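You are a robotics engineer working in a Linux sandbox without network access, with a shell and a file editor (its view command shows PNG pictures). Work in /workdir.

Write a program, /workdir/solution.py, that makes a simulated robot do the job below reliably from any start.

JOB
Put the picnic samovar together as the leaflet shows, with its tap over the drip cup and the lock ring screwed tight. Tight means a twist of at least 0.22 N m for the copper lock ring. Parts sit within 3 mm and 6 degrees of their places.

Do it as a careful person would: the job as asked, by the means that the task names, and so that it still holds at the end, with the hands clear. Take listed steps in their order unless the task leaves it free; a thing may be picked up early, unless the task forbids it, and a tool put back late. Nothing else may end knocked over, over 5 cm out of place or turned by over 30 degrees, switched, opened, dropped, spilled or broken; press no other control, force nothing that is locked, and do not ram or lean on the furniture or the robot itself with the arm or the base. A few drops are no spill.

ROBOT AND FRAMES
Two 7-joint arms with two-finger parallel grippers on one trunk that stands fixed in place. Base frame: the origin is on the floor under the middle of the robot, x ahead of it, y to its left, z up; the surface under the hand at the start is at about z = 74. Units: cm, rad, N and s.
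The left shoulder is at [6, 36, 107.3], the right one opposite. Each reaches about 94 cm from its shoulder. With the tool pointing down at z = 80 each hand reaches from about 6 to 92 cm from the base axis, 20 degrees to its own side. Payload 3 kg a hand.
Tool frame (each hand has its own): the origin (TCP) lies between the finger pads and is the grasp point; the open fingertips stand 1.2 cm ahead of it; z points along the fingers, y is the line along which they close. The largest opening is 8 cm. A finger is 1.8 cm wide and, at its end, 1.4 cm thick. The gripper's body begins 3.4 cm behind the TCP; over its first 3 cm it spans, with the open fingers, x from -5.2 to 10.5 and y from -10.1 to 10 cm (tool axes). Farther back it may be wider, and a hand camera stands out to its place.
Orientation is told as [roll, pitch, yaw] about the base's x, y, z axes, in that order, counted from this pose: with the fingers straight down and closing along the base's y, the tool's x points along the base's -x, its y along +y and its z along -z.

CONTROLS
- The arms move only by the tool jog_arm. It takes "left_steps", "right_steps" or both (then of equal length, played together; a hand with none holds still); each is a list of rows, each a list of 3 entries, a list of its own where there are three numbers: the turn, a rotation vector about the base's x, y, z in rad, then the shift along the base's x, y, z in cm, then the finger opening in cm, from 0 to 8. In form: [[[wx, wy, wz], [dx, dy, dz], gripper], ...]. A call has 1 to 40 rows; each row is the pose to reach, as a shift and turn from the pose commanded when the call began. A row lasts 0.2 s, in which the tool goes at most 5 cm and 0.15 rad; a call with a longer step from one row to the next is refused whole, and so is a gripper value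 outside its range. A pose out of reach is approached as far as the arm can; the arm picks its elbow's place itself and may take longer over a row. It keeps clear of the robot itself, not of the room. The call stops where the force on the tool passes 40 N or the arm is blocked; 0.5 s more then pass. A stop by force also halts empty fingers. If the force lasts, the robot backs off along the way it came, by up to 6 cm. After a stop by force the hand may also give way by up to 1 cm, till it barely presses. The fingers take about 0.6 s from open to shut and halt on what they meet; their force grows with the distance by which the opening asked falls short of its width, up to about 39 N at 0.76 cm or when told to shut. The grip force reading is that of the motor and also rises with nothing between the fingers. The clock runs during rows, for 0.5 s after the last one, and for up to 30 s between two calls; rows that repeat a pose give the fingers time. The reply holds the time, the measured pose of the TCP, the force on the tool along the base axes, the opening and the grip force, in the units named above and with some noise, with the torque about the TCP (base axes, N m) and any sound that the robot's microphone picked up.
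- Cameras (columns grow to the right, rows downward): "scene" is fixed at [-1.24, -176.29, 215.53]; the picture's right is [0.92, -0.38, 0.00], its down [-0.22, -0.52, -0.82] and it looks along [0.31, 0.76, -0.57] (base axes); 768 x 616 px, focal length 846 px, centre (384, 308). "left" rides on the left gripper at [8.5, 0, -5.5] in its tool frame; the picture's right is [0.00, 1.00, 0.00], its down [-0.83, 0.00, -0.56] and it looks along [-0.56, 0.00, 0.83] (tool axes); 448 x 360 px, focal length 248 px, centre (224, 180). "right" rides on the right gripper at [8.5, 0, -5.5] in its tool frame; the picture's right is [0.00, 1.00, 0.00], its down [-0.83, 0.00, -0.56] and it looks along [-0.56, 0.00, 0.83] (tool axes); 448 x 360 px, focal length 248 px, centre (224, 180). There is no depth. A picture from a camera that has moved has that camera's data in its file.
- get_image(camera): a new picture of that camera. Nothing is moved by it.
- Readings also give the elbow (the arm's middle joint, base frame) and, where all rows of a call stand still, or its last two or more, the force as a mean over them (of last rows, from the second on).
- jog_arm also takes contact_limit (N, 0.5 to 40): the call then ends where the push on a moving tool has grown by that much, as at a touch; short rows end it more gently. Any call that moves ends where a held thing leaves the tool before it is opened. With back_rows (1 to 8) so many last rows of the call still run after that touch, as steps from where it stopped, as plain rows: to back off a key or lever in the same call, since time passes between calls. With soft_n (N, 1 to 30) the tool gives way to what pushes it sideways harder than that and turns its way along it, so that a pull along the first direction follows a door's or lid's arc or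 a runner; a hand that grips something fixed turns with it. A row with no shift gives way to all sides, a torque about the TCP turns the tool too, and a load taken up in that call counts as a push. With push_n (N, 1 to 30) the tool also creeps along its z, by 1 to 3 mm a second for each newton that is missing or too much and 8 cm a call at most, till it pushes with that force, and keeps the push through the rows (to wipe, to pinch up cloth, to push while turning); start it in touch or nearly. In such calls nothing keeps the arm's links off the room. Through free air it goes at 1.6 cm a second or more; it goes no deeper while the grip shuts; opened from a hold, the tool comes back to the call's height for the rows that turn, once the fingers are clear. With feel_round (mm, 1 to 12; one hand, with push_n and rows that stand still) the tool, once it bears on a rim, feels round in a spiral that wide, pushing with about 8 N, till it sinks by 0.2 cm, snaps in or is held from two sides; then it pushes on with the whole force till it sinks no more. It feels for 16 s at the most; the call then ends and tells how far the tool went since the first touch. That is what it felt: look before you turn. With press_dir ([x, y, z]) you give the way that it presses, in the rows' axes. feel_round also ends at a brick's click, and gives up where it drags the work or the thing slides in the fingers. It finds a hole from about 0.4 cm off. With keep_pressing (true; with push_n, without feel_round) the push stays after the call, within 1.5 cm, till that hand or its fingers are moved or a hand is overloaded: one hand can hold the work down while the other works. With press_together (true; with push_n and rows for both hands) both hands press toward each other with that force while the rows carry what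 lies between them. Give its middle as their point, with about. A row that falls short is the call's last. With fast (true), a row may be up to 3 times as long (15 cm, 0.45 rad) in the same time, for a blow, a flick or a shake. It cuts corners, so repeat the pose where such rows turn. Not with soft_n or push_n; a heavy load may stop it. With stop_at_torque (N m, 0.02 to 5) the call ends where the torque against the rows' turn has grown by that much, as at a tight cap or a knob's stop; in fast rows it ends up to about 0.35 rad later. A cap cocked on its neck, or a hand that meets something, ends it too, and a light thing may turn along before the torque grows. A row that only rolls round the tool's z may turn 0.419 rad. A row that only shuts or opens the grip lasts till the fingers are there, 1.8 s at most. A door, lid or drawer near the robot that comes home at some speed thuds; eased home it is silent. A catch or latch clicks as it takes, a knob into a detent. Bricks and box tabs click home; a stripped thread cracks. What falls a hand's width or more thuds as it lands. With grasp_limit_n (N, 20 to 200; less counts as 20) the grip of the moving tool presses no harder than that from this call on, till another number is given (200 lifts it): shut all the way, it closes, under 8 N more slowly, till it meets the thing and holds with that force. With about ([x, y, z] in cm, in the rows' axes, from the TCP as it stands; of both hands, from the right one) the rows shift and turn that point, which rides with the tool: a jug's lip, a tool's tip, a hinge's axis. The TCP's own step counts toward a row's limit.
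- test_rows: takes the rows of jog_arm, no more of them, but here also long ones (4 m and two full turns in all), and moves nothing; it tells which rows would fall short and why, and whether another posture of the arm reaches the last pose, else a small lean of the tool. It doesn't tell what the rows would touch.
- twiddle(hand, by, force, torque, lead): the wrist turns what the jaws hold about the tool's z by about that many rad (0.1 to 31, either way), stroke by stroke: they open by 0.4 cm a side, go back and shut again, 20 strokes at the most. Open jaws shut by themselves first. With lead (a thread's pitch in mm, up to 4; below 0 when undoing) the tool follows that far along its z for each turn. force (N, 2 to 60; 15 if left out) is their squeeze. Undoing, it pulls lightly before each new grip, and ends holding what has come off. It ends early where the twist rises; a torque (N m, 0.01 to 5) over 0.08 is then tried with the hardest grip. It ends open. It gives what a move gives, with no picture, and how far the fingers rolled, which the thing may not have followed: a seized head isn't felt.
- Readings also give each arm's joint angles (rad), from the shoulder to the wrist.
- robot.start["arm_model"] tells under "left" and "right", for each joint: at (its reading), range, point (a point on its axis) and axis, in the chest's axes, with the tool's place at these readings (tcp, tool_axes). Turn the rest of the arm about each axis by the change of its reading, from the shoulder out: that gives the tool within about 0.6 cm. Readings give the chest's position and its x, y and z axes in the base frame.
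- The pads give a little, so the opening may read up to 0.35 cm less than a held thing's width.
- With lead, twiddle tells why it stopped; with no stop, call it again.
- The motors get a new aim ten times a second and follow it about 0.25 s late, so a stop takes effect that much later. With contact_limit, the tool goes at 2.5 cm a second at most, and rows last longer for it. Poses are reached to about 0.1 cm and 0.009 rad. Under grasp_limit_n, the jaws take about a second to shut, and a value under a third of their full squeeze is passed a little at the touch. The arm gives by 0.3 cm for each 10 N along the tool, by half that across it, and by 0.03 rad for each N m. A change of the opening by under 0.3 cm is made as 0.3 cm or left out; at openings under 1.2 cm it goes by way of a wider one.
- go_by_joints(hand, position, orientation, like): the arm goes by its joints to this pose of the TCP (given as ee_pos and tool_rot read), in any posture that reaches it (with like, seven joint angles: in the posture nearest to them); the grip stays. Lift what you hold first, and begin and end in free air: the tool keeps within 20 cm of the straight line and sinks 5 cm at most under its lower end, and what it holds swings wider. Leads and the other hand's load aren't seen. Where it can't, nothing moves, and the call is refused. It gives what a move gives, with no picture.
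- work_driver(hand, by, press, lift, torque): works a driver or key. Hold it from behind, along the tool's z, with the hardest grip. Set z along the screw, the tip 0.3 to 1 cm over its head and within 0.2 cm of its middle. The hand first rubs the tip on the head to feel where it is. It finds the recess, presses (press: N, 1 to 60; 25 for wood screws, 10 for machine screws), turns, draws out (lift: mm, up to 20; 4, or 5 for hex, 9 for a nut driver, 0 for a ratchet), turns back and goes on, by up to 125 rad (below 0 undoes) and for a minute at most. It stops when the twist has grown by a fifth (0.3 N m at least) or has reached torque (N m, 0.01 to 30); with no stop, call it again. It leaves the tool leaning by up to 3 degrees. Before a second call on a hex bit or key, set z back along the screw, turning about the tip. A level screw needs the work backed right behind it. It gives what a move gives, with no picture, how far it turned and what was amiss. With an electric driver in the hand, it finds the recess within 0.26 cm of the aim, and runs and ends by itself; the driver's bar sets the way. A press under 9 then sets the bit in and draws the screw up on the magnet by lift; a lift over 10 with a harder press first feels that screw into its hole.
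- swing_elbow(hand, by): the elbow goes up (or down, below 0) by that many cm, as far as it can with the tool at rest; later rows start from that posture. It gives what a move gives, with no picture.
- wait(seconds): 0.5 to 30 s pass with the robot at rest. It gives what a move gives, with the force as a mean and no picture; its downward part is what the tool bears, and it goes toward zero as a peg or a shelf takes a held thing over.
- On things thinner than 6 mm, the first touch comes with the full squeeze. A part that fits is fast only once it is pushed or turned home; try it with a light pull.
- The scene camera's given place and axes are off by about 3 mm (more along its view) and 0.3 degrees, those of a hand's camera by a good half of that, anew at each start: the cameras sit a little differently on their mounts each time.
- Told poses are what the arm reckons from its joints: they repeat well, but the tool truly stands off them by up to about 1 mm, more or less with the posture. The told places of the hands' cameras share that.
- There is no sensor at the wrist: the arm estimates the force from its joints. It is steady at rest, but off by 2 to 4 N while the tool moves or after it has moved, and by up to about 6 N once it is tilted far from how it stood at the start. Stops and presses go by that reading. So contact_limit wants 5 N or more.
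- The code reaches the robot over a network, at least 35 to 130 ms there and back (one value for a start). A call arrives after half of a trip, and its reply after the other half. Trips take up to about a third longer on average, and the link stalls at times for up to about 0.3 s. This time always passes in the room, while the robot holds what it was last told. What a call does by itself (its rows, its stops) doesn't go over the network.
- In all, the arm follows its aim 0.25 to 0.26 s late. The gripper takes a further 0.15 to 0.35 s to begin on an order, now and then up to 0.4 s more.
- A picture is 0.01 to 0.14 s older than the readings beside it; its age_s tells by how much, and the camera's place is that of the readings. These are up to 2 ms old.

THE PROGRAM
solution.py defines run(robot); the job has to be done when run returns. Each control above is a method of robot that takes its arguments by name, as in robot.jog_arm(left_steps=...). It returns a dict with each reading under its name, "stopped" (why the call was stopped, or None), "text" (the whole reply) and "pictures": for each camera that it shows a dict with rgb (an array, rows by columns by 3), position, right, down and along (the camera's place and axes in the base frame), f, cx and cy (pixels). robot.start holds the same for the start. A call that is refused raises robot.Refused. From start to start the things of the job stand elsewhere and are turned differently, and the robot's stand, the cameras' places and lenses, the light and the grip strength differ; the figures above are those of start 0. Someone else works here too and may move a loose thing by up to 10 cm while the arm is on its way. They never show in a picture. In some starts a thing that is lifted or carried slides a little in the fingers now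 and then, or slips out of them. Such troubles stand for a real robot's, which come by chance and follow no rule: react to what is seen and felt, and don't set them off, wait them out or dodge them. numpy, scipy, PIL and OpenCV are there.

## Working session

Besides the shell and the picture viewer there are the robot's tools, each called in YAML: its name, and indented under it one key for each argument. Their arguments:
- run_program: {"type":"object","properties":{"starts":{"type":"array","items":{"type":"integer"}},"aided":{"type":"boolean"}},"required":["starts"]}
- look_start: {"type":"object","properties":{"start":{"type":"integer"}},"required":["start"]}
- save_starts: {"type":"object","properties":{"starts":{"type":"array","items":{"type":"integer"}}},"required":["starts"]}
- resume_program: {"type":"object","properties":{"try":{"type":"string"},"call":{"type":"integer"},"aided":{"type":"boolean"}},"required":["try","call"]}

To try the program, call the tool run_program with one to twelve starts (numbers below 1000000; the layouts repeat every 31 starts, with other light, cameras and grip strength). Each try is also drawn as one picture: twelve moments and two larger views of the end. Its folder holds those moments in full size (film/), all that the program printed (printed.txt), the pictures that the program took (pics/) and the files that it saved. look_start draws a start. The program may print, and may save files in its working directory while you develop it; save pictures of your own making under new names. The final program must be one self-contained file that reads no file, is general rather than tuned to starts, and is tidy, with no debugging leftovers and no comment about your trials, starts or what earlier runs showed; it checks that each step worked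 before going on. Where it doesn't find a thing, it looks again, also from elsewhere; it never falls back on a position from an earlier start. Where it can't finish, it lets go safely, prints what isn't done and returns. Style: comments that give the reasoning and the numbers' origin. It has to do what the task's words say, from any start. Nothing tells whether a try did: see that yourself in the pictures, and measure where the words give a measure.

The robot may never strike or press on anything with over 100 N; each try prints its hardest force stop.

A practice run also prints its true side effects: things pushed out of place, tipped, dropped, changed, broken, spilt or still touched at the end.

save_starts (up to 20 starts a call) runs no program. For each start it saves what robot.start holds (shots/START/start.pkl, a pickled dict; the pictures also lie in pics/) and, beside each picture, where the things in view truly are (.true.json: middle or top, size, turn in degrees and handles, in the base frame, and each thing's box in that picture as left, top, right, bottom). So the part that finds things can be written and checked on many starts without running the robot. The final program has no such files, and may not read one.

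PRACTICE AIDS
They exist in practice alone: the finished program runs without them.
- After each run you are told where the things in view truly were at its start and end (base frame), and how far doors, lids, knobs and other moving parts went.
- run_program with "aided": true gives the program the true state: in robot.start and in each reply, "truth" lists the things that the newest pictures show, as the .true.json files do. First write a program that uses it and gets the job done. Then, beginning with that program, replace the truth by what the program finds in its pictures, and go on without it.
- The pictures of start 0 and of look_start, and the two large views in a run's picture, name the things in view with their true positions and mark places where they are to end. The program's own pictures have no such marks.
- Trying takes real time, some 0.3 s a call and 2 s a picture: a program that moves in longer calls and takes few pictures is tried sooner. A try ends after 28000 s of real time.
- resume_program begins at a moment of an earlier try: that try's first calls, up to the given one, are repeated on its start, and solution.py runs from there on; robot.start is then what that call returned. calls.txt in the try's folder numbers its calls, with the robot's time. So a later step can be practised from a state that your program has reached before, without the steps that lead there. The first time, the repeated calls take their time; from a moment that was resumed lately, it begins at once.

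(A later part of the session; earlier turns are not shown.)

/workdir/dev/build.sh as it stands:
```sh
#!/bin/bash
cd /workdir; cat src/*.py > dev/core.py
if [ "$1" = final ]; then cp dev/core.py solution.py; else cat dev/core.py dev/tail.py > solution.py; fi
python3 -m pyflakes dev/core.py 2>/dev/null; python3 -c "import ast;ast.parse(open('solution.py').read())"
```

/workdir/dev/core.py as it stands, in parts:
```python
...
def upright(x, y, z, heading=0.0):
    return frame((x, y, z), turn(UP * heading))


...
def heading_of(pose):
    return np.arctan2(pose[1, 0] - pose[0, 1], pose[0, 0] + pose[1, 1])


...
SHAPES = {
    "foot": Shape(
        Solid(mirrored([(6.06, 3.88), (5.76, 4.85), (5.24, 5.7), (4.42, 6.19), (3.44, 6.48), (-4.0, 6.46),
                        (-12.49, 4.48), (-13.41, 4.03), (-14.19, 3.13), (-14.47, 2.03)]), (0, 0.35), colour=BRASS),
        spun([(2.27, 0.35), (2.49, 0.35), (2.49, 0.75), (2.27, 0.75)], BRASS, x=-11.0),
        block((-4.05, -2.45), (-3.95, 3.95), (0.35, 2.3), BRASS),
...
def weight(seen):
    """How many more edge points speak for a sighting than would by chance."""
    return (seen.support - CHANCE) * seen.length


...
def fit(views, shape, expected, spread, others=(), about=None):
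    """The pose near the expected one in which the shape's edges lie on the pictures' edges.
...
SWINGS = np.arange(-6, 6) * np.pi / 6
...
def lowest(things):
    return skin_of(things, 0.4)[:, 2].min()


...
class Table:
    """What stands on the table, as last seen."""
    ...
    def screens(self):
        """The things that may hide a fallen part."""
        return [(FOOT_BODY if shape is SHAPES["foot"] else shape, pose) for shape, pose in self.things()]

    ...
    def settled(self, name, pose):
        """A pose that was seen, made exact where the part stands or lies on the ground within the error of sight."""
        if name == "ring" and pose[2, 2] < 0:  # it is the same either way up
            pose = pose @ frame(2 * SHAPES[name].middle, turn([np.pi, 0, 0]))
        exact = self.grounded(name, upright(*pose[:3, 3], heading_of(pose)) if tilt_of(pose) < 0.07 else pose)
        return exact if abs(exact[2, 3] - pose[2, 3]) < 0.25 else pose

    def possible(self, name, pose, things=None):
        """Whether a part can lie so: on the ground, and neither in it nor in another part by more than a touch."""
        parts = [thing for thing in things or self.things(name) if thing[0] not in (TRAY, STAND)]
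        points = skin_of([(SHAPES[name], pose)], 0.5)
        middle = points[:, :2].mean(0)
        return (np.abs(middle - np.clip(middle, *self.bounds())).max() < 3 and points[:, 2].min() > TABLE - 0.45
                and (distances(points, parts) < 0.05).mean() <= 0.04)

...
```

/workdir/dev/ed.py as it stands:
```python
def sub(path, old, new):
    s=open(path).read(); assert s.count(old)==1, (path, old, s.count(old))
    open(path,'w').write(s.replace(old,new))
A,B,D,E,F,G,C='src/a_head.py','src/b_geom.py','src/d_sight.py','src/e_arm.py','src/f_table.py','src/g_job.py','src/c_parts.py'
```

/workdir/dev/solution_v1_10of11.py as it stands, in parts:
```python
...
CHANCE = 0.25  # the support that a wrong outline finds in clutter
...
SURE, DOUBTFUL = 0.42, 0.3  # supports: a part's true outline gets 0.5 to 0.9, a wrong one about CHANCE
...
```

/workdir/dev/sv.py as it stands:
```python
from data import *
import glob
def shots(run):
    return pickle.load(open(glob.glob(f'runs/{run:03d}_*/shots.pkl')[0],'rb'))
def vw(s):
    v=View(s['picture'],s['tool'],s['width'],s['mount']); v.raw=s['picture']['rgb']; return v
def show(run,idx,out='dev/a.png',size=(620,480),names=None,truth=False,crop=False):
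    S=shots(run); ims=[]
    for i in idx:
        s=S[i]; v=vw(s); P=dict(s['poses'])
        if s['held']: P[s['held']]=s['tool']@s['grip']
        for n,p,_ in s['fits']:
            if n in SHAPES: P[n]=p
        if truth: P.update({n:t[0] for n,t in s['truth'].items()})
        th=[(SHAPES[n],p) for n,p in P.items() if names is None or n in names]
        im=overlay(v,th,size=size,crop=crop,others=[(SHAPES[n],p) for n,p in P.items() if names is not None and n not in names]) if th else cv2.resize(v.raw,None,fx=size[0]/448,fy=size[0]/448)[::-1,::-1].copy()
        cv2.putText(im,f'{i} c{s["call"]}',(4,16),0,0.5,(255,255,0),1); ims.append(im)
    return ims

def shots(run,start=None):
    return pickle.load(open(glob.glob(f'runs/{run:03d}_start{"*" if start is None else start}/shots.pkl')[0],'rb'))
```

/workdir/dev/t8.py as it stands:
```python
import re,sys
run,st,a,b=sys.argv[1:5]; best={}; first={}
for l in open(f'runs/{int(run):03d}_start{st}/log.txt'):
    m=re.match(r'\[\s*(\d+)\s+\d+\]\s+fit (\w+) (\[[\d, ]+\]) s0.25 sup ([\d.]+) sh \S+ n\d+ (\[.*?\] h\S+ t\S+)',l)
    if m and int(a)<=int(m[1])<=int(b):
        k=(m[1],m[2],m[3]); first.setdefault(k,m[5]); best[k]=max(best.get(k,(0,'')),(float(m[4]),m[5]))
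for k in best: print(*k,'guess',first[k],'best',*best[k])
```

resume_program:
  try: "062_start58"
  call: 196
  aided: true

```text
start 58: the program ran to its end; ended at 906 s after 341 calls; force stops 0; side effects: none; picture: runs/064_start58/film.png
truly, at the start (base frame, cm): samovar foot middle [72.4, -12.1, 77.0], turned -72.0 degrees; ash drawer middle [65.7, -37.8, 75.6], turned -92.0 degrees; samovar tank middle [77.3, 23.5, 82.5], turned -83.0 degrees; iron grate middle [74.7, 10.6, 76.0], turned -83.0 degrees; samovar ring lid middle [83.9, -48.9, 75.9], turned -92.0 degrees; tap key middle [65.8, 9.5, 77.2], turned -83.0 degrees; brass drip cup middle [64.4, 16.4, 75.9], turned -83.0 degrees; samovar crown middle [73.9, -50.6, 76.1], turned -92.0 degrees; blue china cover middle [65.4, -49.9, 76.1], turned -92.0 degrees; blue china pot middle [78.8, -36.6, 77.5], turned -92.0 degrees; copper lock ring middle [63.1, 24.8, 75.2], turned -83.0 degrees; samovar tank tray middle [74.7, 19.2, 74.9], turned -83.0 degrees; china teapot tray middle [75.6, -42.7, 74.7], turned -92.0 degrees
truly, at the end (base frame, cm): samovar foot middle [67.8, -7.9, 77.0], turned -85.0 degrees; ash drawer middle [72.1, -9.7, 75.4], turned -86.0 degrees; samovar tank middle [69.2, -7.8, 87.1], turned -85.0 degrees; samovar ring lid middle [83.9, -48.9, 75.9], turned -92.0 degrees; tap key middle [65.4, 9.2, 77.2], turned -88.0 degrees; brass drip cup middle [61.2, -8.5, 75.7], turned -90.0 degrees; samovar crown middle [73.9, -50.6, 76.1], turned -92.0 degrees; blue china cover middle [65.4, -49.9, 76.1], turned -92.0 degrees; blue china pot middle [78.8, -36.6, 77.5], turned -92.0 degrees; copper lock ring middle [63.1, 24.8, 75.2], turned -83.0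 degrees; samovar tank tray middle [74.7, 19.1, 74.9], turned -83.0 degrees; china teapot tray middle [75.6, -42.7, 74.7], turned -92.0 degrees
the tank has rolled away; trying again
calls 341 time 906.4 pictures 54
```

resume_program:
  try: "062_start55"
  call: 253
  aided: true

```text
start 55: the program ran to its end; ended at 1103 s after 259 calls; force stops 0; side effects: none; picture: runs/065_start55/film.png
truly, at the start (base frame, cm): samovar foot middle [74.5, -3.1, 77.0], turned -85.0 degrees; ash drawer middle [64.3, -25.6, 75.6], turned -80.0 degrees; samovar tank middle [76.7, 35.6, 82.5], turned -90.0 degrees; iron grate middle [72.5, 23.1, 76.0], turned -90.0 degrees; samovar ring lid middle [84.4, -32.7, 75.9], turned -80.0 degrees; tap key middle [63.5, 23.2, 77.2], turned -90.0 degrees; brass drip cup middle [63.0, 30.2, 75.9], turned -90.0 degrees; samovar crown middle [74.9, -36.4, 76.1], turned -80.0 degrees; blue china cover middle [66.5, -37.5, 76.1], turned -80.0 degrees; blue china pot middle [76.8, -21.6, 77.5], turned -80.0 degrees; copper lock ring middle [62.8, 38.7, 75.2], turned -90.0 degrees; china teapot tray middle [74.9, -28.3, 74.7], turned -80.0 degrees; samovar tank tray middle [73.6, 31.6, 74.9], turned -90.0 degrees
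truly, at the end (base frame, cm): samovar foot middle [68.6, 3.8, 77.0], turned -98.0 degrees; ash drawer middle [72.5, 1.0, 75.4], turned -98.0 degrees; samovar tank middle [70.0, 3.4, 87.1], turned -98.0 degrees; samovar ring lid middle [84.4, -32.7, 75.9], turned -80.0 degrees; tap key middle [63.5, 23.2, 77.2], turned -90.0 degrees; brass drip cup middle [62.0, 4.6, 75.7], turned -158.0 degrees; samovar crown middle [74.9, -36.4, 76.1], turned -80.0 degrees; blue china cover middle [66.5, -37.5, 76.1], turned -80.0 degrees; blue china pot middle [76.8, -21.6, 77.5], turned -80.0 degrees; samovar tank tray middle [73.6, 31.6, 74.9], turned -90.0 degrees; china teapot tray middle [74.9, -28.3, 74.7], turned -80.0 degrees
the tank is nowhere to be seen; trying again
calls 259 time 1102.5 pictures 57
```

resume_program:
  try: "062_start51"
  call: 283
  aided: true

```text
start 51: the program ran to its end; ended at 1153 s after 358 calls; force stops 0; side effects: none; picture: runs/066_start51/film.png
truly, at the start (base frame, cm): samovar foot middle [77.9, 0.9, 77.0], turned -121.0 degrees; ash drawer middle [63.5, -26.5, 75.6], turned -91.0 degrees; samovar tank middle [76.8, 35.6, 82.5], turned -83.0 degrees; iron grate middle [74.2, 22.7, 76.0], turned -83.0 degrees; samovar ring lid middle [81.9, -37.3, 75.9], turned -91.0 degrees; tap key middle [65.3, 21.7, 77.2], turned -83.0 degrees; brass drip cup middle [63.9, 28.6, 75.9], turned -83.0 degrees; samovar crown middle [71.9, -39.2, 76.1], turned -91.0 degrees; blue china cover middle [63.4, -38.6, 76.1], turned -91.0 degrees; blue china pot middle [76.5, -25.0, 77.5], turned -91.0 degrees; copper lock ring middle [62.6, 37.0, 75.2], turned -83.0 degrees; china teapot tray middle [73.5, -31.2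, 74.7], turned -91.0 degrees; samovar tank tray middle [74.2, 31.3, 74.9], turned -83.0 degrees
truly, at the end (base frame, cm): samovar foot middle [71.6, 1.6, 77.0], turned -106.0 degrees; ash drawer middle [75.0, -1.7, 75.4], turned -106.0 degrees; samovar tank middle [73.0, 1.2, 87.1], turned -107.0 degrees; samovar ring lid middle [81.9, -37.3, 75.9], turned -91.0 degrees; tap key middle [65.2, 21.7, 77.2], turned -83.0 degrees; brass drip cup middle [65.2, 3.5, 75.7], turned -81.0 degrees; samovar crown middle [71.9, -39.2, 76.1], turned -91.0 degrees; blue china cover middle [63.4, -38.6, 76.1], turned -91.0 degrees; blue china pot middle [76.5, -25.0, 77.5], turned -91.0 degrees; copper lock ring middle [62.6, 37.0, 75.2], turned -83.0 degrees; samovar tank tray middle [74.2, 31.3, 74.9], turned -83.0 degrees; china teapot tray middle [73.5, -31.2, 74.7], turned -91.0 degrees
the tank slipped out of the fingers; trying again
the tank slipped out of the fingers; trying again
the left arm was held up: out of reach; trying again
calls 358 time 1152.9 pictures 71
```

```bash
cd /workdir && diff -r src dev/src_v1 | cut -c1-160; for r in 064_start58 065_start55 066_start51; do echo "== $r"; grep -E "STUDIED|MISHAP in (shift|survey|put)|PLAN tank cost|LET_GO" runs/$r/log.txt | cut -c1-140 | uniq; done
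```

```text
diff -r src/c_parts.py dev/src_v1/c_parts.py
102d101
< SPOUTED = ("tank", "pot")  # round bodies, whose turn shows only by their tap, spout and handles
107d105
< TANK_LUGS = [(-8.51, 0, 3.4), HANDLE, (0, -7.8, 9.62)]  # tap and handles; one of them sticks up from a fallen tank
diff -r src/f_table.py dev/src_v1/f_table.py
221,222d220
<         if arm.held == "tank" and tilt_of(arm.pose @ arm.grip) > 0.5:
<             margin += 3  # its 5.5 N swing it down between the pads, by some 0.3 rad on a lever of 10 cm
327c325
<         """Pinches round a part's middle, ends or lugs at any yaw, in which it may turn: (cost, grasp, width)."""
---
>         """Pinches round a toppled part's middle or ends at any yaw, in which it may turn: (cost, grasp, width)."""
331d328
<         ends += [(10, lug) for lug in carry(self.poses[name], TANK_LUGS) if name == "tank"]
diff -r src/g_job.py dev/src_v1/g_job.py
168,171d167
<             if name in SPOUTED and (body := max(sightings, key=weight)).support > DOUBTFUL:
<                 spread = [0.1, 0.1, 0.1, 0.01, 0.01, 0.15]  # only the turn round its own axis is left open
<                 sightings += [fit(close, shape, body.pose @ upright(0, 0, 0, spin), spread, screens, about=body.pose)
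<                               for spin in SWINGS]
199c195
<         if name in SPOUTED:  # a tap in view is worth over 100 points; without it the headings tie
---
>         if name in ("tank", "pot"):  # a tap in view is worth over 100 points; without it the headings tie
== 064_start58
[ 59   507] STUDIED tank [ 80.85 -13.44  76.85] h108.8 t60.1 78s TRUE (array([ 86.41, -14.08,  66.5 ]), 60, 59)
[ 89   507] PLAN tank cost 22.4 right grasp [ 0.52 -0.6  -0.  ] w5.161857772204961 put [ 0.  -0.6 -0. ] goal [72.42 19.43 77.45] h78.8 t60.1
[115   507] PLAN tank cost 22.4 right grasp [ 0.52 -0.6  -0.  ] w5.161857772204961 put [ 0.  -0.6 -0. ] goal [72.42 19.43 77.45] h78.8 t60.1
[130   567] LET_GO right 
[144   589] STUDIED tank [78.61 15.79 77.18] h-4.2 t57.1 37s TRUE (array([76.96,  9.9 , 68.3 ]), 57, 144)
[216   589] PLAN tank cost 6.9 left grasp [ 1.3  -0.47  0.  ] w3.8 put [1.3  0.52 0.  ] goal [82.25 16.36 74.6 ] h-4.2 t0.0
[231   643] LET_GO left 
[253   691] STUDIED tank NOT FOUND 87s TRUE (array([79.04, 16.16, 74.6 ]), 0, 253)
[253   691] MISHAP in shift the tank has rolled away
[301   789] STUDIED tank [78.92 16.37 74.6 ] h-16.7 t0.0 50s TRUE (array([79.04, 16.16, 74.6 ]), 0, 301)
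[310   832] STUDIED key [65.85  9.66 74.71] h-179.4 t12.8 56s TRUE (array([65.4,  9.2, 74.4]), 13, 310)
[317   870] PLAN tank cost 1.2 left grasp [-0.55 -0.1   0.  ] w3.8 put [-0.19 -0.1   0.  ] goal [71.97 -7.54 79.2 ] h4.1 t0.0
[336   901] LET_GO left 
== 065_start55
[ 77   709] STUDIED tank NOT FOUND 210s TRUE (array([96.08, 12.96, 70.8 ]), 87, 77)
[ 77   709] MISHAP in survey the tank is nowhere to be seen
[132   895] STUDIED tank [86.09  9.4  79.19] h47.1 t87.5 93s TRUE (array([96.08, 12.96, 70.8 ]), 87, 132)
[149   929] PLAN tank cost 25.8 left grasp [-0.79 -0.8   0.  ] w2.9188669543896992 put [-0.79 -0.8   0.  ] goal [67.87 22.76 79.79] h47.1 t8
[161   929] PLAN tank cost 25.8 left grasp [-0.79 -0.8   0.  ] w2.9188669543896992 put [-0.79 -0.8   0.  ] goal [67.87 22.76 79.79] h47.1 t8
[177   964] LET_GO left 
[191   986] STUDIED tank [69.25 20.23 79.79] h63.2 t87.5 43s TRUE (array([77.93, 26.42, 71.4 ]), 87, 191)
[209   986] PLAN tank cost 7.7 left grasp [ 0.58  0.46 -0.29] w3.8 put [ 0.65 -1.05  0.  ] goal [71.17 30.94 74.6 ] h73.9 t0.0
[224  1039] LET_GO left 
[238  1062] STUDIED tank [77.   35.74 74.6 ] h96.9 t0.0 26s TRUE (array([76.95, 35.65, 74.6 ]), 0, 238)
[238  1062] PLAN tank cost 0.8 left grasp [0.64 0.   0.  ] w3.8 put [-1.19  0.    0.  ] goal [72.96  3.16 79.2 ] h-7.9 t0.0
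[254  1096] LET_GO left 
== 066_start51
[ 59   636] STUDIED tank [83.52  7.07 78.74] h32.0 t81.7 62s TRUE (array([90.13, 15.03, 71.2 ]), 81, 59)
[ 78   636] PLAN tank cost 27.0 left grasp [-0.26 -0.3  -0.  ] w3.050761018584499 put [-0.26 -0.3  -0.  ] goal [77.35 20.52 79.34] h32.0 t81
[ 95   636] PLAN tank cost 27.0 left grasp [-0.26 -0.3  -0.  ] w3.050761018584499 put [-0.26 -0.3  -0.  ] goal [77.35 20.52 79.34] h32.0 t81
[110   690] LET_GO left 
[122   705] STUDIED tank [72.71 20.36 79.82] h40.4 t87.7 29s TRUE (array([76.79, 30.21, 71.4 ]), 87, 122)
[138   705] PLAN tank cost 7.5 left grasp [ 0.89  0.59 -0.32] w3.8 put [ 0.99 -0.92  0.  ] goal [73.82 27.43 74.6 ] h50.0 t0.0
[148   746] MISHAP in shift the tank slipped out of the fingers
[199   847] STUDIED tank [73.8  20.87 79.81] h42.9 t87.6 37s TRUE (array([77.36, 30.98, 71.4 ]), 87, 199)
[214   872] PLAN tank cost 7.6 left grasp [ 0.89  0.71 -0.35] w3.8 put [ 1.02 -0.79 -0.  ] goal [76.24 27.66 74.6 ] h51.4 t0.0
[225   895] MISHAP in shift the tank slipped out of the fingers
[274  1000] STUDIED tank [74.73 21.17 79.8 ] h45.2 t87.6 30s TRUE (array([77.97, 31.42, 71.4 ]), 87, 274)
[289  1023] PLAN tank cost 7.3 left grasp [ 0.98  0.59 -0.32] w3.8 put [ 0.55 -0.92 -0.  ] goal [77.43 23.62 74.6 ] h24.8 t0.0
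[305  1053] MISHAP in shift the left arm was held up: out of reach
[306  1054] MISHAP in put_back the left arm was held up: out of reach
[333  1099] STUDIED tank [81.77 26.13 74.6 ] h7.2 t0.0 32s TRUE (array([81.75, 26.05, 74.6 ]), 0, 333)
[336  1120] PLAN tank cost 1.1 left grasp [-0.14  0.    0.  ] w3.8 put [-0.54  0.    0.  ] goal [75.8   0.43 79.2 ] h-16.0 t0.0
[353  1145] LET_GO left 
```

```bash
cd /workdir && python dev/t8.py 64 58 231 253; echo; python dev/t8.py 65 55 0 133; echo; awk -F'[][ ]+' '($2>=144 && $2<=148)||($2>=221 && $2<=225)||($2>=300 && $2<=310)' runs/066_start51/log.txt | grep -v "  test\|look\|watch" | cut -c1-185
```

```text
242 tank [26, 27, 28] guess [82.2  16.48 74.53] h-4.3 t1.8 best 0.14 [87.42 14.37 87.62] h144.4 t92.4
253 tank [29, 30, 31] guess [71.61 -7.47 79.32] h4.2 t0.7 best 0.15 [72.75 -6.31 81.25] h97.3 t59.5

48 tank [9, 10, 11] guess [72.49  3.05 79.23] h-6.8 t1.2 best 0.15 [63.01  3.57 80.27] h-98.6 t40.9
57 tank [12, 13, 14] guess [94.84 11.83 70.73] h0.0 t1.1 best 0.3 [86.41  9.07 78.61] h-99.3 t84.4
66 tank [15, 16, 17] guess [ 88.58 -56.52  70.54] h-0.0 t0.5 best 0.29 [ 88.65 -58.18  76.73] h-13.2 t59.9
77 tank [18, 19, 20] guess [54.64 -8.47 70.82] h-0.4 t1.0 best 0.26 [ 44.72 -28.06  88.02] h32.1 t129.7
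123 tank [30, 31, 32] guess [72.51  3.07 79.31] h-7.2 t0.5 best 0.14 [63.18  2.74 80.61] h-90.7 t41.2
132 tank [33, 34, 35] guess [94.03 11.98 70.39] h1.4 t2.0 best 0.48 [86.09  9.39 79.11] h46.7 t87.4

[144   740]   jog_ l 31 {'contact_limit': 8} [79.52, 33.22, 81.09] [-0.318, 0.595, 0.887] F [0.2, -0.4, 3.4] w 4.9 0.1  
[145   740]     fit tank [24] s0.05 sup 0.79 sh 0.57 n331 [72.65 20.38 79.89] h39.8 t88.1 d[ 0.02 -0.06 -0.04] ERR [-4.14 -9.83  8.49] h-21.2 tt87
[146   743]   jog_ l 3  [79.51, 33.22, 81.07] [-0.318, 0.595, 0.887] F [-0.1, -0.3, 3.5] w 3.75 40.3  
[147   744]   jog_ l 3  [79.64, 33.24, 82.75] [-0.323, 0.594, 0.885] F [2.0, 0.7, 7.0] w 3.1 3.1  
[147   744] WAY_OUT [0. 0. 0.]
[148   746]   jog_ l 2  [79.47, 33.07, 83.38] [-0.323, 0.595, 0.883] F [-2.2, -0.8, 3.8] w 0.0 29.3 stopped in row 1 (left hand): the held thing left the tool; the commanded pose is now
[148   746] MISHAP in shift the tank slipped out of the fingers
[148   746] MISHAP in stand_up the tank slipped out of the fingers
[148   746] FREE_HANDS
[221   890]   jog_ l 33 {'contact_limit': 8} [79.93, 33.99, 80.99] [-0.343, 0.719, 0.889] F [-0.2, -0.3, 5.5] w 4.9 0.0  
[222   890]     fit tank [40] s0.05 sup 0.82 sh 0.69 n476 [73.75 20.84 79.78] h42.7 t87.4 d[ 0.04 -0.07 -0.04] ERR [ -3.61 -10.14   8.38] h-21.3 tt87
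[223   892]   jog_ l 3  [79.89, 33.94, 80.99] [-0.354, 0.719, 0.876] F [0.2, -0.5, 5.4] w 3.75 40.0  
[224   894]   jog_ l 3  [80.15, 34.16, 83.27] [-0.367, 0.714, 0.871] F [1.4, 0.7, 7.5] w 1.01 0.1  
[224   894] WAY_OUT [0. 0. 0.]
[225   895]   jog_ l 1  [80.13, 34.13, 83.27] [-0.367, 0.714, 0.871] F [0.1, -1.5, 4.5] w 0.0 29.1 stopped in row 1 (left hand): the held thing left the tool; the commanded pose is now 
[225   895] MISHAP in shift the tank slipped out of the fingers
[225   895] MISHAP in stand_up the tank slipped out of the fingers
[225   895] FREE_HANDS
[300  1045]   jog_ l 2  [80.3, 34.55, 85.19] [-0.314, 0.583, 0.968] F [0.5, 0.9, -1.8] w 3.68 37.1  
[301  1049]   jog_ l 18  [76.98, 23.21, 96.43] [-0.009, -0.901, 0.551] F [-2.9, 1.7, -4.5] w 3.68 37.0  
[302  1051]   jog_ l 4  [76.94, 23.07, 91.65] [0.014, -0.922, 0.532] F [-2.0, 1.6, -5.9] w 3.68 37.3  
[303  1051]     fit tank* [57] s0.06 sup 0.22 sh 0.52 n275 [77.42 23.68 77.08] h24.6 t0.4 d[-0.05  0.04  0.01] ERR [-3.61 -2.01  4.78] h6.6 tt33
[303  1051]     fit tank* [57] s0.35 sup 0.31 sh 0.47 n238 [76.42 23.54 77.34] h23.9 t4.4 d[-1.05 -0.1   0.26] ERR [-4.61 -2.14  5.04] h5.9 tt33
[305  1053]   jog_ l 5  [77.05, 23.01, 91.22] [-0.035, -1.017, 0.586] F [2.1, 2.4, 18.3] w 3.68 37.6  
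[305  1053] MISHAP in shift the left arm was held up: out of reach
[305  1053] MISHAP in stand_up the left arm was held up: out of reach
[305  1053] FREE_HANDS
[305  1053] PUT_BACK left
[306  1054]   jog_ l 3  [76.8, 23.03, 91.6] [-0.043, -0.998, 0.597] F [-2.2, 2.6, -3.9] w 3.66 36.0  
[306  1054] MISHAP in put_back the left arm was held up: out of reach
[307  1056]   jog_ l 37 {'contact_limit': 6.0} [76.89, 23.09, 90.8] [-0.044, -1.002, 0.597] F [-2.0, 2.6, -1.7] w 3.66 36.2 stopped in row 4 (left hand): the force on the tool changed b
[308  1057]   jog_ l 3  [76.87, 22.99, 90.82] [-0.049, -0.993, 0.6] F [-4.1, 0.9, 2.5] w 5.66 0.1  
[309  1059]   jog_ l 8  [76.83, 23.05, 102.85] [-0.049, -0.993, 0.6] F [-1.3, 1.0, 1.6] w 5.66 0.0  
[310  1060]   jog_ r 2  [45.92, -40.1, 104.97] [0.002, 0.007, 0.002] F [0.2, 0.4, -0.4] w 8.0 0.0  
[310  1060] TAKE_STOCK
[310  1060] SURVEY
```

```bash
cd /workdir && cat > dev/t9.py <<'E'
from sv import *
shape=SHAPES['tank']
for run,st,i in ((65,55,12),(62,55,76),(62,55,100),(62,58,63),(62,58,87),(62,51,81),(65,55,15)):
    S=shots(run,st); s=S[i+2]; close=[vw(x) for x in S[i:i+3]]
    T=Table(); T.poses=s['poses']; T.trays=s['trays']; T.stands=s['stands']; T.seated=s['seated']
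    body=max((f for f in s['fits'][:17] if f[0]=='tank'),key=lambda f:f[2])[1]
    for spread in ([0.1]*3+[0.01,0.01,0.15],[0.25]*3+[0.04,0.04,0.15]):
        r=sorted((fit(close,shape,body@upright(0,0,0,spin),spread,T.screens(),about=body) for spin in SWINGS),key=weight)[::-1]
        print(st,i,spread[0],[(round(x.support,2),round(weight(x)),round(np.degrees(heading_of(x.pose)),1),round(lowest([(shape,x.pose)]),2),bool(T.possible('tank',T.settled('tank',x.pose),T.screens()))) for x in r[:2]])
E
python dev/t9.py | sed 's/np.float64//g'
```

```text
55 12 0.1 [((0.43), 300, (48.9), (73.72), True), ((0.35), 162, (-129.7), (68.41), False)]
55 12 0.25 [((0.49), 415, (47.4), (73.84), True), ((0.46), 355, (-134.0), (68.45), False)]
55 76 0.1 [((0.46), 363, (46.7), (73.84), True), ((0.44), 330, (-134.2), (68.63), False)]
55 76 0.25 [((0.49), 422, (46.8), (73.89), True), ((0.45), 339, (-134.1), (68.6), False)]
55 100 0.1 [((0.5), 424, (47.1), (73.87), True), ((0.47), 378, (-134.8), (68.49), False)]
55 100 0.25 [((0.5), 430, (47.0), (73.89), True), ((0.47), 377, (-134.6), (68.5), False)]
58 63 0.1 [((0.53), 511, (109.0), (73.98), True), ((0.48), 392, (-70.0), (73.99), True)]
58 63 0.25 [((0.53), 487, (110.4), (73.73), True), ((0.47), 393, (-70.8), (73.99), True)]
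58 87 0.1 [((0.54), 557, (109.0), (74.0), True), ((0.48), 424, (-71.5), (74.0), True)]
58 87 0.25 [((0.5), 478, (105.1), (74.0), True), ((0.47), 414, (-74.8), (73.97), True)]
51 81 0.1 [((0.54), 536, (32.0), (74.03), True), ((0.57), 485, (-147.6), (68.13), False)]
51 81 0.25 [((0.55), 556, (32.1), (74.04), True), ((0.57), 491, (-147.6), (68.13), False)]
55 15 0.1 [((0.29), 63, (178.9), (74.02), False), ((0.28), 52, (-44.6), (74.02), False)]
55 15 0.25 [((0.29), 67, (-9.3), (73.84), False), ((0.27), 46, (-44.7), (74.06), False)]
```

```bash
cd /workdir && python - <<'E'
import sys; sys.path.append('/workdir/dev')
from ed import *
sub(G,'''(body := max(sightings, key=weight)).support > DOUBTFUL''','''(body := max(sightings, key=weight)).support > CHANCE''')
E
sh dev/build.sh final; awk 'length>121' solution.py | wc -l; cp solution.py dev/solution_v2.py; rm -rf dev/src_v2; cp -r src dev/src_v2; md5sum solution.py; diff solution.py dev/solution_v1_10of11.py | grep -c '^<'
```

```text
0
5665c7973a624c14014bcb8afb9589ab  solution.py
11
```

run_program:
  starts: [25,132,133,134,135,136,137,138,139,140,141,142]

```text
start 25: the program ran to its end; ended at 835 s after 434 calls; force stops 0; side effects: none; picture: runs/067_start25/film.png
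truly, at the start (base frame, cm): samovar foot middle [80.8, 1.8, 77.0], turned -79.0 degrees; ash drawer middle [66.0, -27.1, 75.6], turned -99.0 degrees; samovar tank middle [77.5, 30.4, 82.5], turned -87.0 degrees; iron grate middle [74.1, 17.7, 76.0], turned -87.0 degrees; samovar ring lid middle [82.6, -40.5, 75.9], turned -99.0 degrees; tap key middle [65.1, 17.2, 77.2], turned -87.0 degrees; brass drip cup middle [64.2, 24.1, 75.9], turned -87.0 degrees; samovar crown middle [72.4, -40.9, 76.1], turned -99.0 degrees; blue china cover middle [64.1, -39.0, 76.1], turned -99.0 degrees; blue china pot middle [79.1, -27.6, 77.5], turned -99.0 degrees; copper lock ring middle [63.4, 32.6, 75.2], turned -87.0 degrees; china teapot tray middle [75.2, -33.2, 74.7], turned -99.0 degrees; samovar tank tray middle [74.6, 26.2, 74.9], turned -87.0 degrees
truly, at the end (base frame, cm): samovar foot middle [72.2, 1.7, 77.0], turned -96.0 degrees; ash drawer middle [76.1, -1.0, 75.4], turned -97.0 degrees; samovar tank middle [73.7, 1.6, 87.1], turned -97.0 degrees; samovar ring lid middle [76.5, 1.2, 91.2], turned -68.0 degrees; tap key middle [68.1, 2.3, 84.4], turned -97.0 degrees; brass drip cup middle [65.6, 2.4, 75.7], turned -78.0 degrees; samovar crown middle [76.6, 1.3, 95.2], turned -117.0 degrees; blue china cover middle [76.5, 1.4, 102.6], turned -75.0 degrees; blue china pot middle [76.5, 1.5, 98.8], turned -96.0 degrees; copper lock ring middle [76.5, 1.2, 93.1], turned -118.0 degrees; samovar tank tray middle [74.6, 26.2, 74.9], turned -87.0 degrees; china teapot tray middle [75.2, -33.2, 74.7], turned -99.0 degrees
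the ring slipped out of the fingers; trying again
the pot is not where it was; trying again

start 132: the program ran to its end; ended at 739 s after 272 calls; force stops 0; side effects: none; picture: runs/067_start132/film.png
truly, at the start (base frame, cm): samovar foot middle [68.7, 3.7, 77.0], turned -77.0 degrees; ash drawer middle [66.7, -22.4, 75.6], turned -93.0 degrees; samovar tank middle [77.5, 42.3, 82.5], turned -95.0 degrees; iron grate middle [72.4, 30.2, 76.0], turned -95.0 degrees; samovar ring lid middle [84.6, -34.0, 75.9], turned -93.0 degrees; tap key middle [63.4, 30.9, 77.2], turned -95.0 degrees; brass drip cup middle [63.5, 37.9, 75.9], turned -95.0 degrees; samovar crown middle [74.5, -35.4, 76.1], turned -93.0 degrees; blue china cover middle [66.0, -34.4, 76.1], turned -93.0 degrees; blue china pot middle [79.8, -21.5, 77.5], turned -93.0 degrees; copper lock ring middle [63.9, 46.4, 75.2], turned -95.0 degrees; samovar tank tray middle [74.1, 38.5, 74.9], turned -95.0 degrees; china teapot tray middle [76.4, -27.5, 74.7], turned -93.0 degrees
truly, at the end (base frame, cm): samovar foot middle [69.8, 6.5, 77.0], turned -97.0 degrees; ash drawer middle [73.7, 3.8, 75.4], turned -97.0 degrees; samovar tank middle [77.5, 42.3, 82.5], turned -95.0 degrees; iron grate middle [72.4, 30.2, 76.0], turned -95.0 degrees; samovar ring lid middle [84.6, -34.0, 75.9], turned -93.0 degrees; tap key middle [63.4, 30.9, 77.2], turned -95.0 degrees; brass drip cup middle [63.2, 7.2, 75.7], turned -160.0 degrees; samovar crown middle [74.5, -35.4, 76.1], turned -93.0 degrees; blue china cover middle [66.0, -34.4, 76.1], turned -93.0 degrees; blue china pot middle [79.8, -21.5, 77.5], turned -93.0 degrees; copper lock ring middle [63.9, 46.4, 75.2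], turned -95.0 degrees; samovar tank tray middle [74.1, 38.5, 74.9], turned -95.0 degrees
the foot is not where it was; trying again
the drawer sits off its seat; trying again
there is no free place for the foot; trying again
there is no free place for the foot; trying again
there is no free place for the foot; trying again
there is no free place for the foot; trying again
there is no free place for the foot; trying again
there is no free place for the foot; trying again
Not done: placing the cup, placing the drawer, placing the grate, placing the tank, placing the key, placing the lid, placing the ring, tightening the lock ring, placing the crown, placing the pot, placing the cover (there is no free place for the foot)

start 133: the program ran to its end; ended at 580 s after 320 calls; force stops 0; side effects: none; picture: runs/067_start133/film.png
truly, at the start (base frame, cm): samovar foot middle [74.4, 1.3, 77.0], turned -106.0 degrees; ash drawer middle [63.9, -30.5, 75.6], turned -95.0 degrees; samovar tank middle [76.9, 32.2, 82.5], turned -84.0 degrees; iron grate middle [74.1, 19.3, 76.0], turned -84.0 degrees; samovar ring lid middle [81.3, -42.8, 75.9], turned -95.0 degrees; tap key middle [65.1, 18.4, 77.2], turned -84.0 degrees; brass drip cup middle [63.9, 25.3, 75.9], turned -84.0 degrees; samovar crown middle [71.2, -43.8, 76.1], turned -95.0 degrees; blue china cover middle [62.8, -42.5, 76.1], turned -95.0 degrees; blue china pot middle [77.0, -30.1, 77.5], turned -95.0 degrees; copper lock ring middle [62.8, 33.8, 75.2], turned -84.0 degrees; samovar tank tray middle [74.2, 27.9, 74.9], turned -84.0 degrees; china teapot tray middle [73.4, -36.0, 74.7], turned -95.0 degrees
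truly, at the end (base frame, cm): samovar foot middle [71.6, 1.3, 77.0], turned -106.0 degrees; ash drawer middle [75.0, -2.0, 75.4], turned -106.0 degrees; samovar tank middle [73.0, 0.9, 87.1], turned -105.0 degrees; samovar ring lid middle [75.9, 0.2, 91.2], turned -50.0 degrees; tap key middle [67.6, 2.3, 84.4], turned -105.0 degrees; brass drip cup middle [65.2, 3.0, 75.7], turned -84.0 degrees; samovar crown middle [75.8, 0.1, 95.2], turned -65.0 degrees; blue china cover middle [75.8, 0.1, 102.6], turned -66.0 degrees; blue china pot middle [75.8, 0.3, 98.8], turned -104.0 degrees; copper lock ring middle [75.8, 0.1, 93.1], turned -121.0 degrees; samovar tank tray middle [74.2, 27.9, 74.9], turned -84.0 degrees; china teapot tray middle [73.4, -36.0, 74.7], turned -95.0 degrees

start 134: the program ran to its end; ended at 1125 s after 610 calls; force stops 0; side effects: none; picture: runs/067_start134/film.png
truly, at the start (base frame, cm): samovar foot middle [76.3, 1.7, 77.0], turned -60.0 degrees; ash drawer middle [69.1, -24.3, 75.6], turned -83.0 degrees; samovar tank middle [83.0, 36.0, 82.5], turned -97.0 degrees; iron grate middle [77.3, 24.1, 76.0], turned -97.0 degrees; samovar ring lid middle [88.7, -32.6, 75.9], turned -83.0 degrees; tap key middle [68.4, 25.3, 77.2], turned -97.0 degrees; brass drip cup middle [68.8, 32.3, 75.9], turned -97.0 degrees; samovar crown middle [79.0, -35.8, 76.1], turned -83.0 degrees; blue china cover middle [70.5, -36.3, 76.1], turned -83.0 degrees; blue china pot middle [81.8, -21.1, 77.5], turned -83.0 degrees; copper lock ring middle [69.6, 40.8, 75.2], turned -97.0 degrees; china teapot tray middle [79.6, -27.7, 74.7], turned -83.0 degrees; samovar tank tray middle [79.4, 32.4, 74.9], turned -97.0 degrees
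truly, at the end (base frame, cm): samovar foot middle [71.5, 3.6, 77.0], turned -88.0 degrees; ash drawer middle [75.8, 1.5, 75.4], turned -88.0 degrees; samovar tank middle [73.0, 3.7, 87.1], turned -89.0 degrees; samovar ring lid middle [75.9, 3.8, 91.2], turned -56.0 degrees; tap key middle [67.4, 3.5, 84.4], turned -89.0 degrees; brass drip cup middle [64.8, 3.2, 75.7], turned -155.0 degrees; samovar crown middle [76.0, 3.8, 95.2], turned -106.0 degrees; blue china cover middle [75.9, 3.8, 102.6], turned -51.0 degrees; blue china pot middle [76.0, 4.0, 98.8], turned -87.0 degrees; copper lock ring middle [75.9, 3.8, 93.1], turned -148.0 degrees
the foot slipped out of the fingers; trying again
the foot slipped out of the fingers; trying again
the pot slipped out of the fingers; trying again
the pot slipped out of the fingers; trying again

start 135: the program ran to its end; ended at 850 s after 440 calls; force stops 0; side effects: none; picture: runs/067_start135/film.png
truly, at the start (base frame, cm): samovar foot middle [69.6, -5.1, 77.0], turned -115.0 degrees; ash drawer middle [63.1, -27.9, 75.6], turned -86.0 degrees; samovar tank middle [77.7, 29.1, 82.5], turned -91.0 degrees; iron grate middle [73.3, 16.7, 76.0], turned -91.0 degrees; samovar ring lid middle [82.2, -37.2, 75.9], turned -86.0 degrees; tap key middle [64.3, 16.9, 77.2], turned -91.0 degrees; brass drip cup middle [64.0, 24.0, 75.9], turned -91.0 degrees; samovar crown middle [72.4, -39.9, 76.1], turned -86.0 degrees; blue china cover middle [63.9, -39.9, 76.1], turned -86.0 degrees; blue china pot middle [76.0, -25.4, 77.5], turned -86.0 degrees; copper lock ring middle [63.9, 32.5, 75.2], turned -91.0 degrees; samovar tank tray middle [74.5, 25.2, 74.9], turned -91.0 degrees;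 china teapot tray middle [73.4, -31.8, 74.7], turned -86.0 degrees
truly, at the end (base frame, cm): samovar foot middle [69.3, 1.4, 77.0], turned -102.0 degrees; ash drawer middle [73.0, -1.5, 75.4], turned -103.0 degrees; samovar tank middle [70.8, 1.1, 87.1], turned -101.0 degrees; samovar ring lid middle [73.6, 0.6, 91.2], turned -58.0 degrees; tap key middle [65.3, 2.1, 84.4], turned -100.0 degrees; brass drip cup middle [62.7, 2.7, 75.7], turned -88.0 degrees; samovar crown middle [73.7, 0.6, 95.2], turned 7.0 degrees; blue china cover middle [73.8, 0.6, 102.6], turned -52.0 degrees; blue china pot middle [73.8, 0.8, 98.8], turned -101.0 degrees; copper lock ring middle [73.6, 0.6, 93.1], turned -126.0 degrees; china teapot tray middle [73.4, -31.8, 74.7], turned -86.0 degrees; samovar tank tray middle [74.5, 25.2, 74.9], turned -91.0 degrees
the drawer is not where it was; trying again
the fingers met something over the drawer; trying again
the fingers met something over the drawer; trying again

start 136: the program ran to its end; ended at 912 s after 489 calls; force stops 0; side effects: none; picture: runs/067_start136/film.png
truly, at the start (base frame, cm): samovar foot middle [79.5, -6.9, 77.0], turned -103.0 degrees; ash drawer middle [65.8, -29.4, 75.6], turned -86.0 degrees; samovar tank middle [76.9, 27.4, 82.5], turned -94.0 degrees; iron grate middle [72.0, 15.2, 76.0], turned -94.0 degrees; samovar ring lid middle [85.1, -38.5, 75.9], turned -86.0 degrees; tap key middle [63.0, 15.7, 77.2], turned -94.0 degrees; brass drip cup middle [63.0, 22.7, 75.9], turned -94.0 degrees; samovar crown middle [75.2, -41.3, 76.1], turned -86.0 degrees; blue china cover middle [66.7, -41.4, 76.1], turned -86.0 degrees; blue china pot middle [78.7, -26.8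, 77.5], turned -86.0 degrees; copper lock ring middle [63.2, 31.2, 75.2], turned -94.0 degrees; samovar tank tray middle [73.6, 23.6, 74.9], turned -94.0 degrees; china teapot tray middle [76.1, -33.2, 74.7], turned -86.0 degrees
truly, at the end (base frame, cm): samovar foot middle [71.7, 0.6, 77.0], turned -102.0 degrees; ash drawer middle [75.4, -2.5, 75.4], turned -104.0 degrees; samovar tank middle [73.2, 0.2, 87.1], turned -102.0 degrees; samovar ring lid middle [76.1, -0.5, 91.2], turned -38.0 degrees; tap key middle [67.7, 1.4, 84.4], turned -102.0 degrees; brass drip cup middle [65.2, 1.9, 75.7], turned -91.0 degrees; samovar crown middle [76.0, -0.4, 95.2], turned -39.0 degrees; blue china cover middle [76.0, -0.2, 102.6], turned -53.0 degrees; blue china pot middle [76.0, -0.1, 98.8], turned -102.0 degrees; copper lock ring middle [76.0, -0.4, 93.1], turned -129.0 degrees; samovar tank tray middle [73.6, 23.6, 74.9], turned -94.0 degrees; china teapot tray middle [76.1, -33.2, 74.7], turned -86.0 degrees
the grate slipped out of the fingers; trying again
the lid is not where it was; trying again
the crown slipped out of the fingers; trying again

start 137: the program ran to its end; ended at 952 s after 522 calls; force stops 0; side effects: none; picture: runs/067_start137/film.png
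truly, at the start (base frame, cm): samovar foot middle [74.7, -11.7, 77.0], turned -104.0 degrees; ash drawer middle [65.1, -37.2, 75.6], turned -90.0 degrees; samovar tank middle [77.1, 25.0, 82.5], turned -79.0 degrees; iron grate middle [75.6, 11.9, 76.0], turned -79.0 degrees; samovar ring lid middle [83.5, -47.8, 75.9], turned -90.0 degrees; tap key middle [66.8, 10.1, 77.2], turned -79.0 degrees; brass drip cup middle [64.9, 16.9, 75.9], turned -79.0 degrees; samovar crown middle [73.5, -49.7, 76.1], turned -90.0 degrees; blue china cover middle [65.0, -49.2, 76.1], turned -90.0 degrees; blue china pot middle [78.1, -35.5, 77.5], turned -90.0 degrees; copper lock ring middle [62.9, 25.1, 75.2], turned -79.0 degrees; china teapot tray middle [75.1, -41.7, 74.7], turned -90.0 degrees; samovar tank tray middle [74.9, 20.4, 74.9], turned -79.0 degrees
truly, at the end (base frame, cm): samovar foot middle [67.3, -5.7, 77.0], turned -104.0 degrees; ash drawer middle [70.9, -8.7, 75.4], turned -104.0 degrees; samovar tank middle [68.7, -6.1, 87.1], turned -103.0 degrees; samovar ring lid middle [71.6, -6.7, 91.2], turned -26.0 degrees; tap key middle [63.2, -4.8, 84.4], turned -103.0 degrees; brass drip cup middle [60.8, -4.1, 75.7], turned -95.0 degrees; samovar crown middle [71.3, -6.8, 95.2], turned -13.0 degrees; blue china cover middle [71.3, -6.9, 102.6], turned -61.0 degrees; blue china pot middle [71.3, -6.7, 98.8], turned -102.0 degrees; copper lock ring middle [71.5, -6.7, 93.1], turned -101.0 degrees; samovar tank tray middle [74.9, 20.4, 74.9], turned -79.0 degrees
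the fingers missed the drawer; trying again
the drawer slipped out of the fingers; trying again
the ring slipped out of the fingers; trying again

start 138: the program ran to its end; ended at 651 s after 344 calls; force stops 0; side effects: none; picture: runs/067_start138/film.png
truly, at the start (base frame, cm): samovar foot middle [75.1, -9.5, 77.0], turned -102.0 degrees; ash drawer middle [65.1, -40.5, 75.6], turned -97.0 degrees; samovar tank middle [77.6, 22.8, 82.5], turned -90.0 degrees; iron grate middle [73.4, 10.3, 76.0], turned -90.0 degrees; samovar ring lid middle [82.2, -53.2, 75.9], turned -97.0 degrees; tap key middle [64.4, 10.4, 77.2], turned -90.0 degrees; brass drip cup middle [64.0, 17.4, 75.9], turned -90.0 degrees; samovar crown middle [72.0, -54.0, 76.1], turned -97.0 degrees; blue china cover middle [63.7, -52.5, 76.1], turned -97.0 degrees; blue china pot middle [78.2, -40.4, 77.5], turned -97.0 degrees; copper lock ring middle [63.7, 25.9, 75.2], turned -90.0 degrees; china teapot tray middle [74.5, -46.2, 74.7], turned -97.0 degrees; samovar tank tray middle [74.5, 18.8, 74.9], turned -90.0 degrees
truly, at the end (base frame, cm): samovar foot middle [69.1, -5.1, 77.0], turned -102.0 degrees; ash drawer middle [72.7, -8.1, 75.4], turned -102.0 degrees; samovar tank middle [70.2, -5.4, 87.1], turned -101.0 degrees; samovar ring lid middle [73.1, -6.0, 91.2], turned -63.0 degrees; tap key middle [64.7, -4.4, 84.4], turned -101.0 degrees; brass drip cup middle [62.5, -3.8, 75.7], turned -161.0 degrees; samovar crown middle [73.1, -5.9, 95.2], turned 1.0 degrees; blue china cover middle [73.2, -6.0, 102.6], turned -63.0 degrees; blue china pot middle [73.2, -5.8, 98.8], turned -101.0 degrees; copper lock ring middle [73.1, -6.0, 93.1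], turned -109.0 degrees; samovar tank tray middle [74.5, 18.8, 74.9], turned -90.0 degrees
the cup is not where it was; trying again

start 139: the program ran to its end; ended at 603 s after 320 calls; force stops 0; side effects: none; picture: runs/067_start139/film.png
truly, at the start (base frame, cm): samovar foot middle [78.7, -10.9, 77.0], turned -75.0 degrees; ash drawer middle [68.8, -33.3, 75.6], turned -92.0 degrees; samovar tank middle [82.2, 25.1, 82.5], turned -87.0 degrees; iron grate middle [78.9, 12.4, 76.0], turned -87.0 degrees; samovar ring lid middle [86.8, -44.6, 75.9], turned -92.0 degrees; tap key middle [69.9, 11.8, 77.2], turned -87.0 degrees; brass drip cup middle [69.0, 18.8, 75.9], turned -87.0 degrees; samovar crown middle [76.7, -46.2, 76.1], turned -92.0 degrees; blue china cover middle [68.3, -45.3, 76.1], turned -92.0 degrees; blue china pot middle [81.8, -32.2, 77.5], turned -92.0 degrees; copper lock ring middle [68.2, 27.3, 75.2], turned -87.0 degrees; samovar tank tray middle [79.4, 20.9, 74.9], turned -87.0 degrees
truly, at the end (base frame, cm): samovar foot middle [71.2, -4.1, 77.0], turned -87.0 degrees; ash drawer middle [75.5, -6.0, 75.4], turned -87.0 degrees; samovar tank middle [72.4, -4.0, 87.1], turned -87.0 degrees; samovar ring lid middle [75.4, -3.9, 91.2], turned -44.0 degrees; tap key middle [66.8, -4.3, 84.4], turned -87.0 degrees; brass drip cup middle [64.6, -4.5, 75.7], turned -83.0 degrees; samovar crown middle [75.3, -3.8, 95.2], turned -15.0 degrees; blue china cover middle [75.2, -3.8, 102.6], turned -59.0 degrees; blue china pot middle [75.3, -3.6, 98.8], turned -87.0 degrees; copper lock ring middle [75.3, -3.8, 93.1], turned -108.0 degrees

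start 140: the program ran to its end; ended at 623 s after 339 calls; force stops 0; side effects: none; picture: runs/067_start140/film.png
truly, at the start (base frame, cm): samovar foot middle [80.3, -3.3, 77.0], turned -103.0 degrees; ash drawer middle [66.8, -22.9, 75.6], turned -93.0 degrees; samovar tank middle [77.9, 38.0, 82.5], turned -85.0 degrees; iron grate middle [75.0, 25.2, 76.0], turned -85.0 degrees; samovar ring lid middle [84.7, -34.5, 75.9], turned -93.0 degrees; tap key middle [66.0, 24.4, 77.2], turned -85.0 degrees; brass drip cup middle [64.9, 31.3, 75.9], turned -85.0 degrees; samovar crown middle [74.6, -36.0, 76.1], turned -93.0 degrees; blue china cover middle [66.1, -35.0, 76.1], turned -93.0 degrees; blue china pot middle [79.9, -22.0, 77.5], turned -93.0 degrees; copper lock ring middle [63.8, 39.7, 75.2], turned -85.0 degrees; china teapot tray middle [76.5, -28.1, 74.7], turned -93.0 degrees
truly, at the end (base frame, cm): samovar foot middle [69.9, 5.5, 77.0], turned -103.0 degrees; ash drawer middle [73.5, 2.5, 75.4], turned -102.0 degrees; samovar tank middle [71.3, 5.2, 87.1], turned -101.0 degrees; samovar ring lid middle [74.3, 4.7, 91.2], turned -45.0 degrees; tap key middle [65.9, 6.3, 84.4], turned -101.0 degrees; brass drip cup middle [63.4, 6.9, 75.7], turned -82.0 degrees; samovar crown middle [74.2, 4.7, 95.2], turned -120.0 degrees; blue china cover middle [74.1, 4.7, 102.6], turned -60.0 degrees; blue china pot middle [74.1, 4.8, 98.8], turned -102.0 degrees; copper lock ring middle [74.2, 4.6, 93.1], turned -132.0 degrees; samovar tank tray middle [75.2, 33.7, 74.9], turned -85.0 degrees; china teapot tray middle [76.5, -28.1, 74.7], turned -93.0 degrees

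start 141: the program ran to its end; ended at 827 s after 420 calls; force stops 0; side effects: picnic samovar tank on the floor; picnic samovar lid on the floor; picnic samovar ring on the floor; picture: runs/067_start141/film.png
truly, at the start (base frame, cm): samovar foot middle [68.9, -6.4, 77.0], turned -92.0 degrees; ash drawer middle [64.5, -27.6, 75.6], turned -89.0 degrees; samovar tank middle [77.2, 31.0, 82.5], turned -93.0 degrees; iron grate middle [72.4, 18.8, 76.0], turned -93.0 degrees; samovar ring lid middle [83.1, -37.9, 75.9], turned -89.0 degrees; tap key middle [63.4, 19.3, 77.2], turned -93.0 degrees; brass drip cup middle [63.3, 26.3, 75.9], turned -93.0 degrees; samovar crown middle [73.1, -40.0, 76.1], turned -89.0 degrees; blue china cover middle [64.6, -39.7, 76.1], turned -89.0 degrees; blue china pot middle [77.5, -25.8, 77.5], turned -89.0 degrees; copper lock ring middle [63.5, 34.8, 75.2], turned -93.0 degrees; samovar tank tray middle [73.9, 27.2, 74.9], turned -93.0 degrees; china teapot tray middle [74.5, -32.0, 74.7], turned -89.0 degrees
truly, at the end (base frame, cm): samovar foot middle [69.4, 0.3, 77.0], turned -95.0 degrees; ash drawer middle [73.3, -2.7, 75.4], turned -96.0 degrees; samovar tank middle [30.5, -10.6, 8.3], turned 154.0 degrees; iron grate middle [73.6, -0.1, 80.0], turned -126.0 degrees; tap key middle [56.9, 6.9, 74.7], turned 48.0 degrees; brass drip cup middle [62.6, 0.9, 75.7], turned -171.0 degrees; samovar crown middle [73.1, -40.0, 76.1], turned -89.0 degrees; blue china cover middle [64.6, -39.7, 76.1], turned -89.0 degrees; blue china pot middle [77.5, -25.8, 77.5], turned -89.0 degrees; china teapot tray middle [74.5, -32.0, 74.7], turned -89.0 degrees; samovar tank tray middle [73.9, 27.2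, 74.9], turned -93.0 degrees
the fingers missed the lock ring; trying again
the tank is not to be seen in its seat; trying again
the tank is not to be seen in its seat; trying again
the tank is not to be seen in its seat; trying again
the tank is not to be seen in its seat; trying again
the tank is not to be seen in its seat; trying again
Not done: tightening the lock ring, placing the crown, placing the pot, placing the cover (the tank is not to be seen in its seat)

start 142: the program ran to its end; ended at 658 s after 343 calls; force stops 0; side effects: none; picture: runs/067_start142/film.png
truly, at the start (base frame, cm): samovar foot middle [75.3, -6.8, 77.0], turned -74.0 degrees; ash drawer middle [67.9, -30.5, 75.6], turned -90.0 degrees; samovar tank middle [82.4, 30.3, 82.5], turned -86.0 degrees; iron grate middle [79.2, 17.5, 76.0], turned -86.0 degrees; samovar ring lid middle [86.4, -41.0, 75.9], turned -90.0 degrees; tap key middle [70.2, 16.9, 77.2], turned -86.0 degrees; brass drip cup middle [69.3, 23.8, 75.9], turned -86.0 degrees; samovar crown middle [76.4, -43.0, 76.1], turned -90.0 degrees; blue china cover middle [67.9, -42.5, 76.1], turned -90.0 degrees; blue china pot middle [80.9, -28.8, 77.5], turned -90.0 degrees; copper lock ring middle [68.4, 32.3, 75.2], turned -86.0 degrees; china teapot tray middle [77.9, -35.0, 74.7], turned -90.0 degrees
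truly, at the end (base frame, cm): samovar foot middle [70.8, -2.4, 77.0], turned -94.0 degrees; ash drawer middle [74.8, -4.9, 75.4], turned -94.0 degrees; samovar tank middle [72.0, -2.4, 87.1], turned -94.0 degrees; samovar ring lid middle [75.0, -2.7, 91.2], turned -49.0 degrees; tap key middle [66.5, -2.1, 84.4], turned -94.0 degrees; brass drip cup middle [64.1, -2.1, 75.7], turned -85.0 degrees; samovar crown middle [75.0, -2.7, 95.2], turned -4.0 degrees; blue china cover middle [75.0, -2.8, 102.6], turned -68.0 degrees; blue china pot middle [75.0, -2.5, 98.8], turned -94.0 degrees; copper lock ring middle [74.9, -2.6, 93.1], turned -128.0 degrees
```

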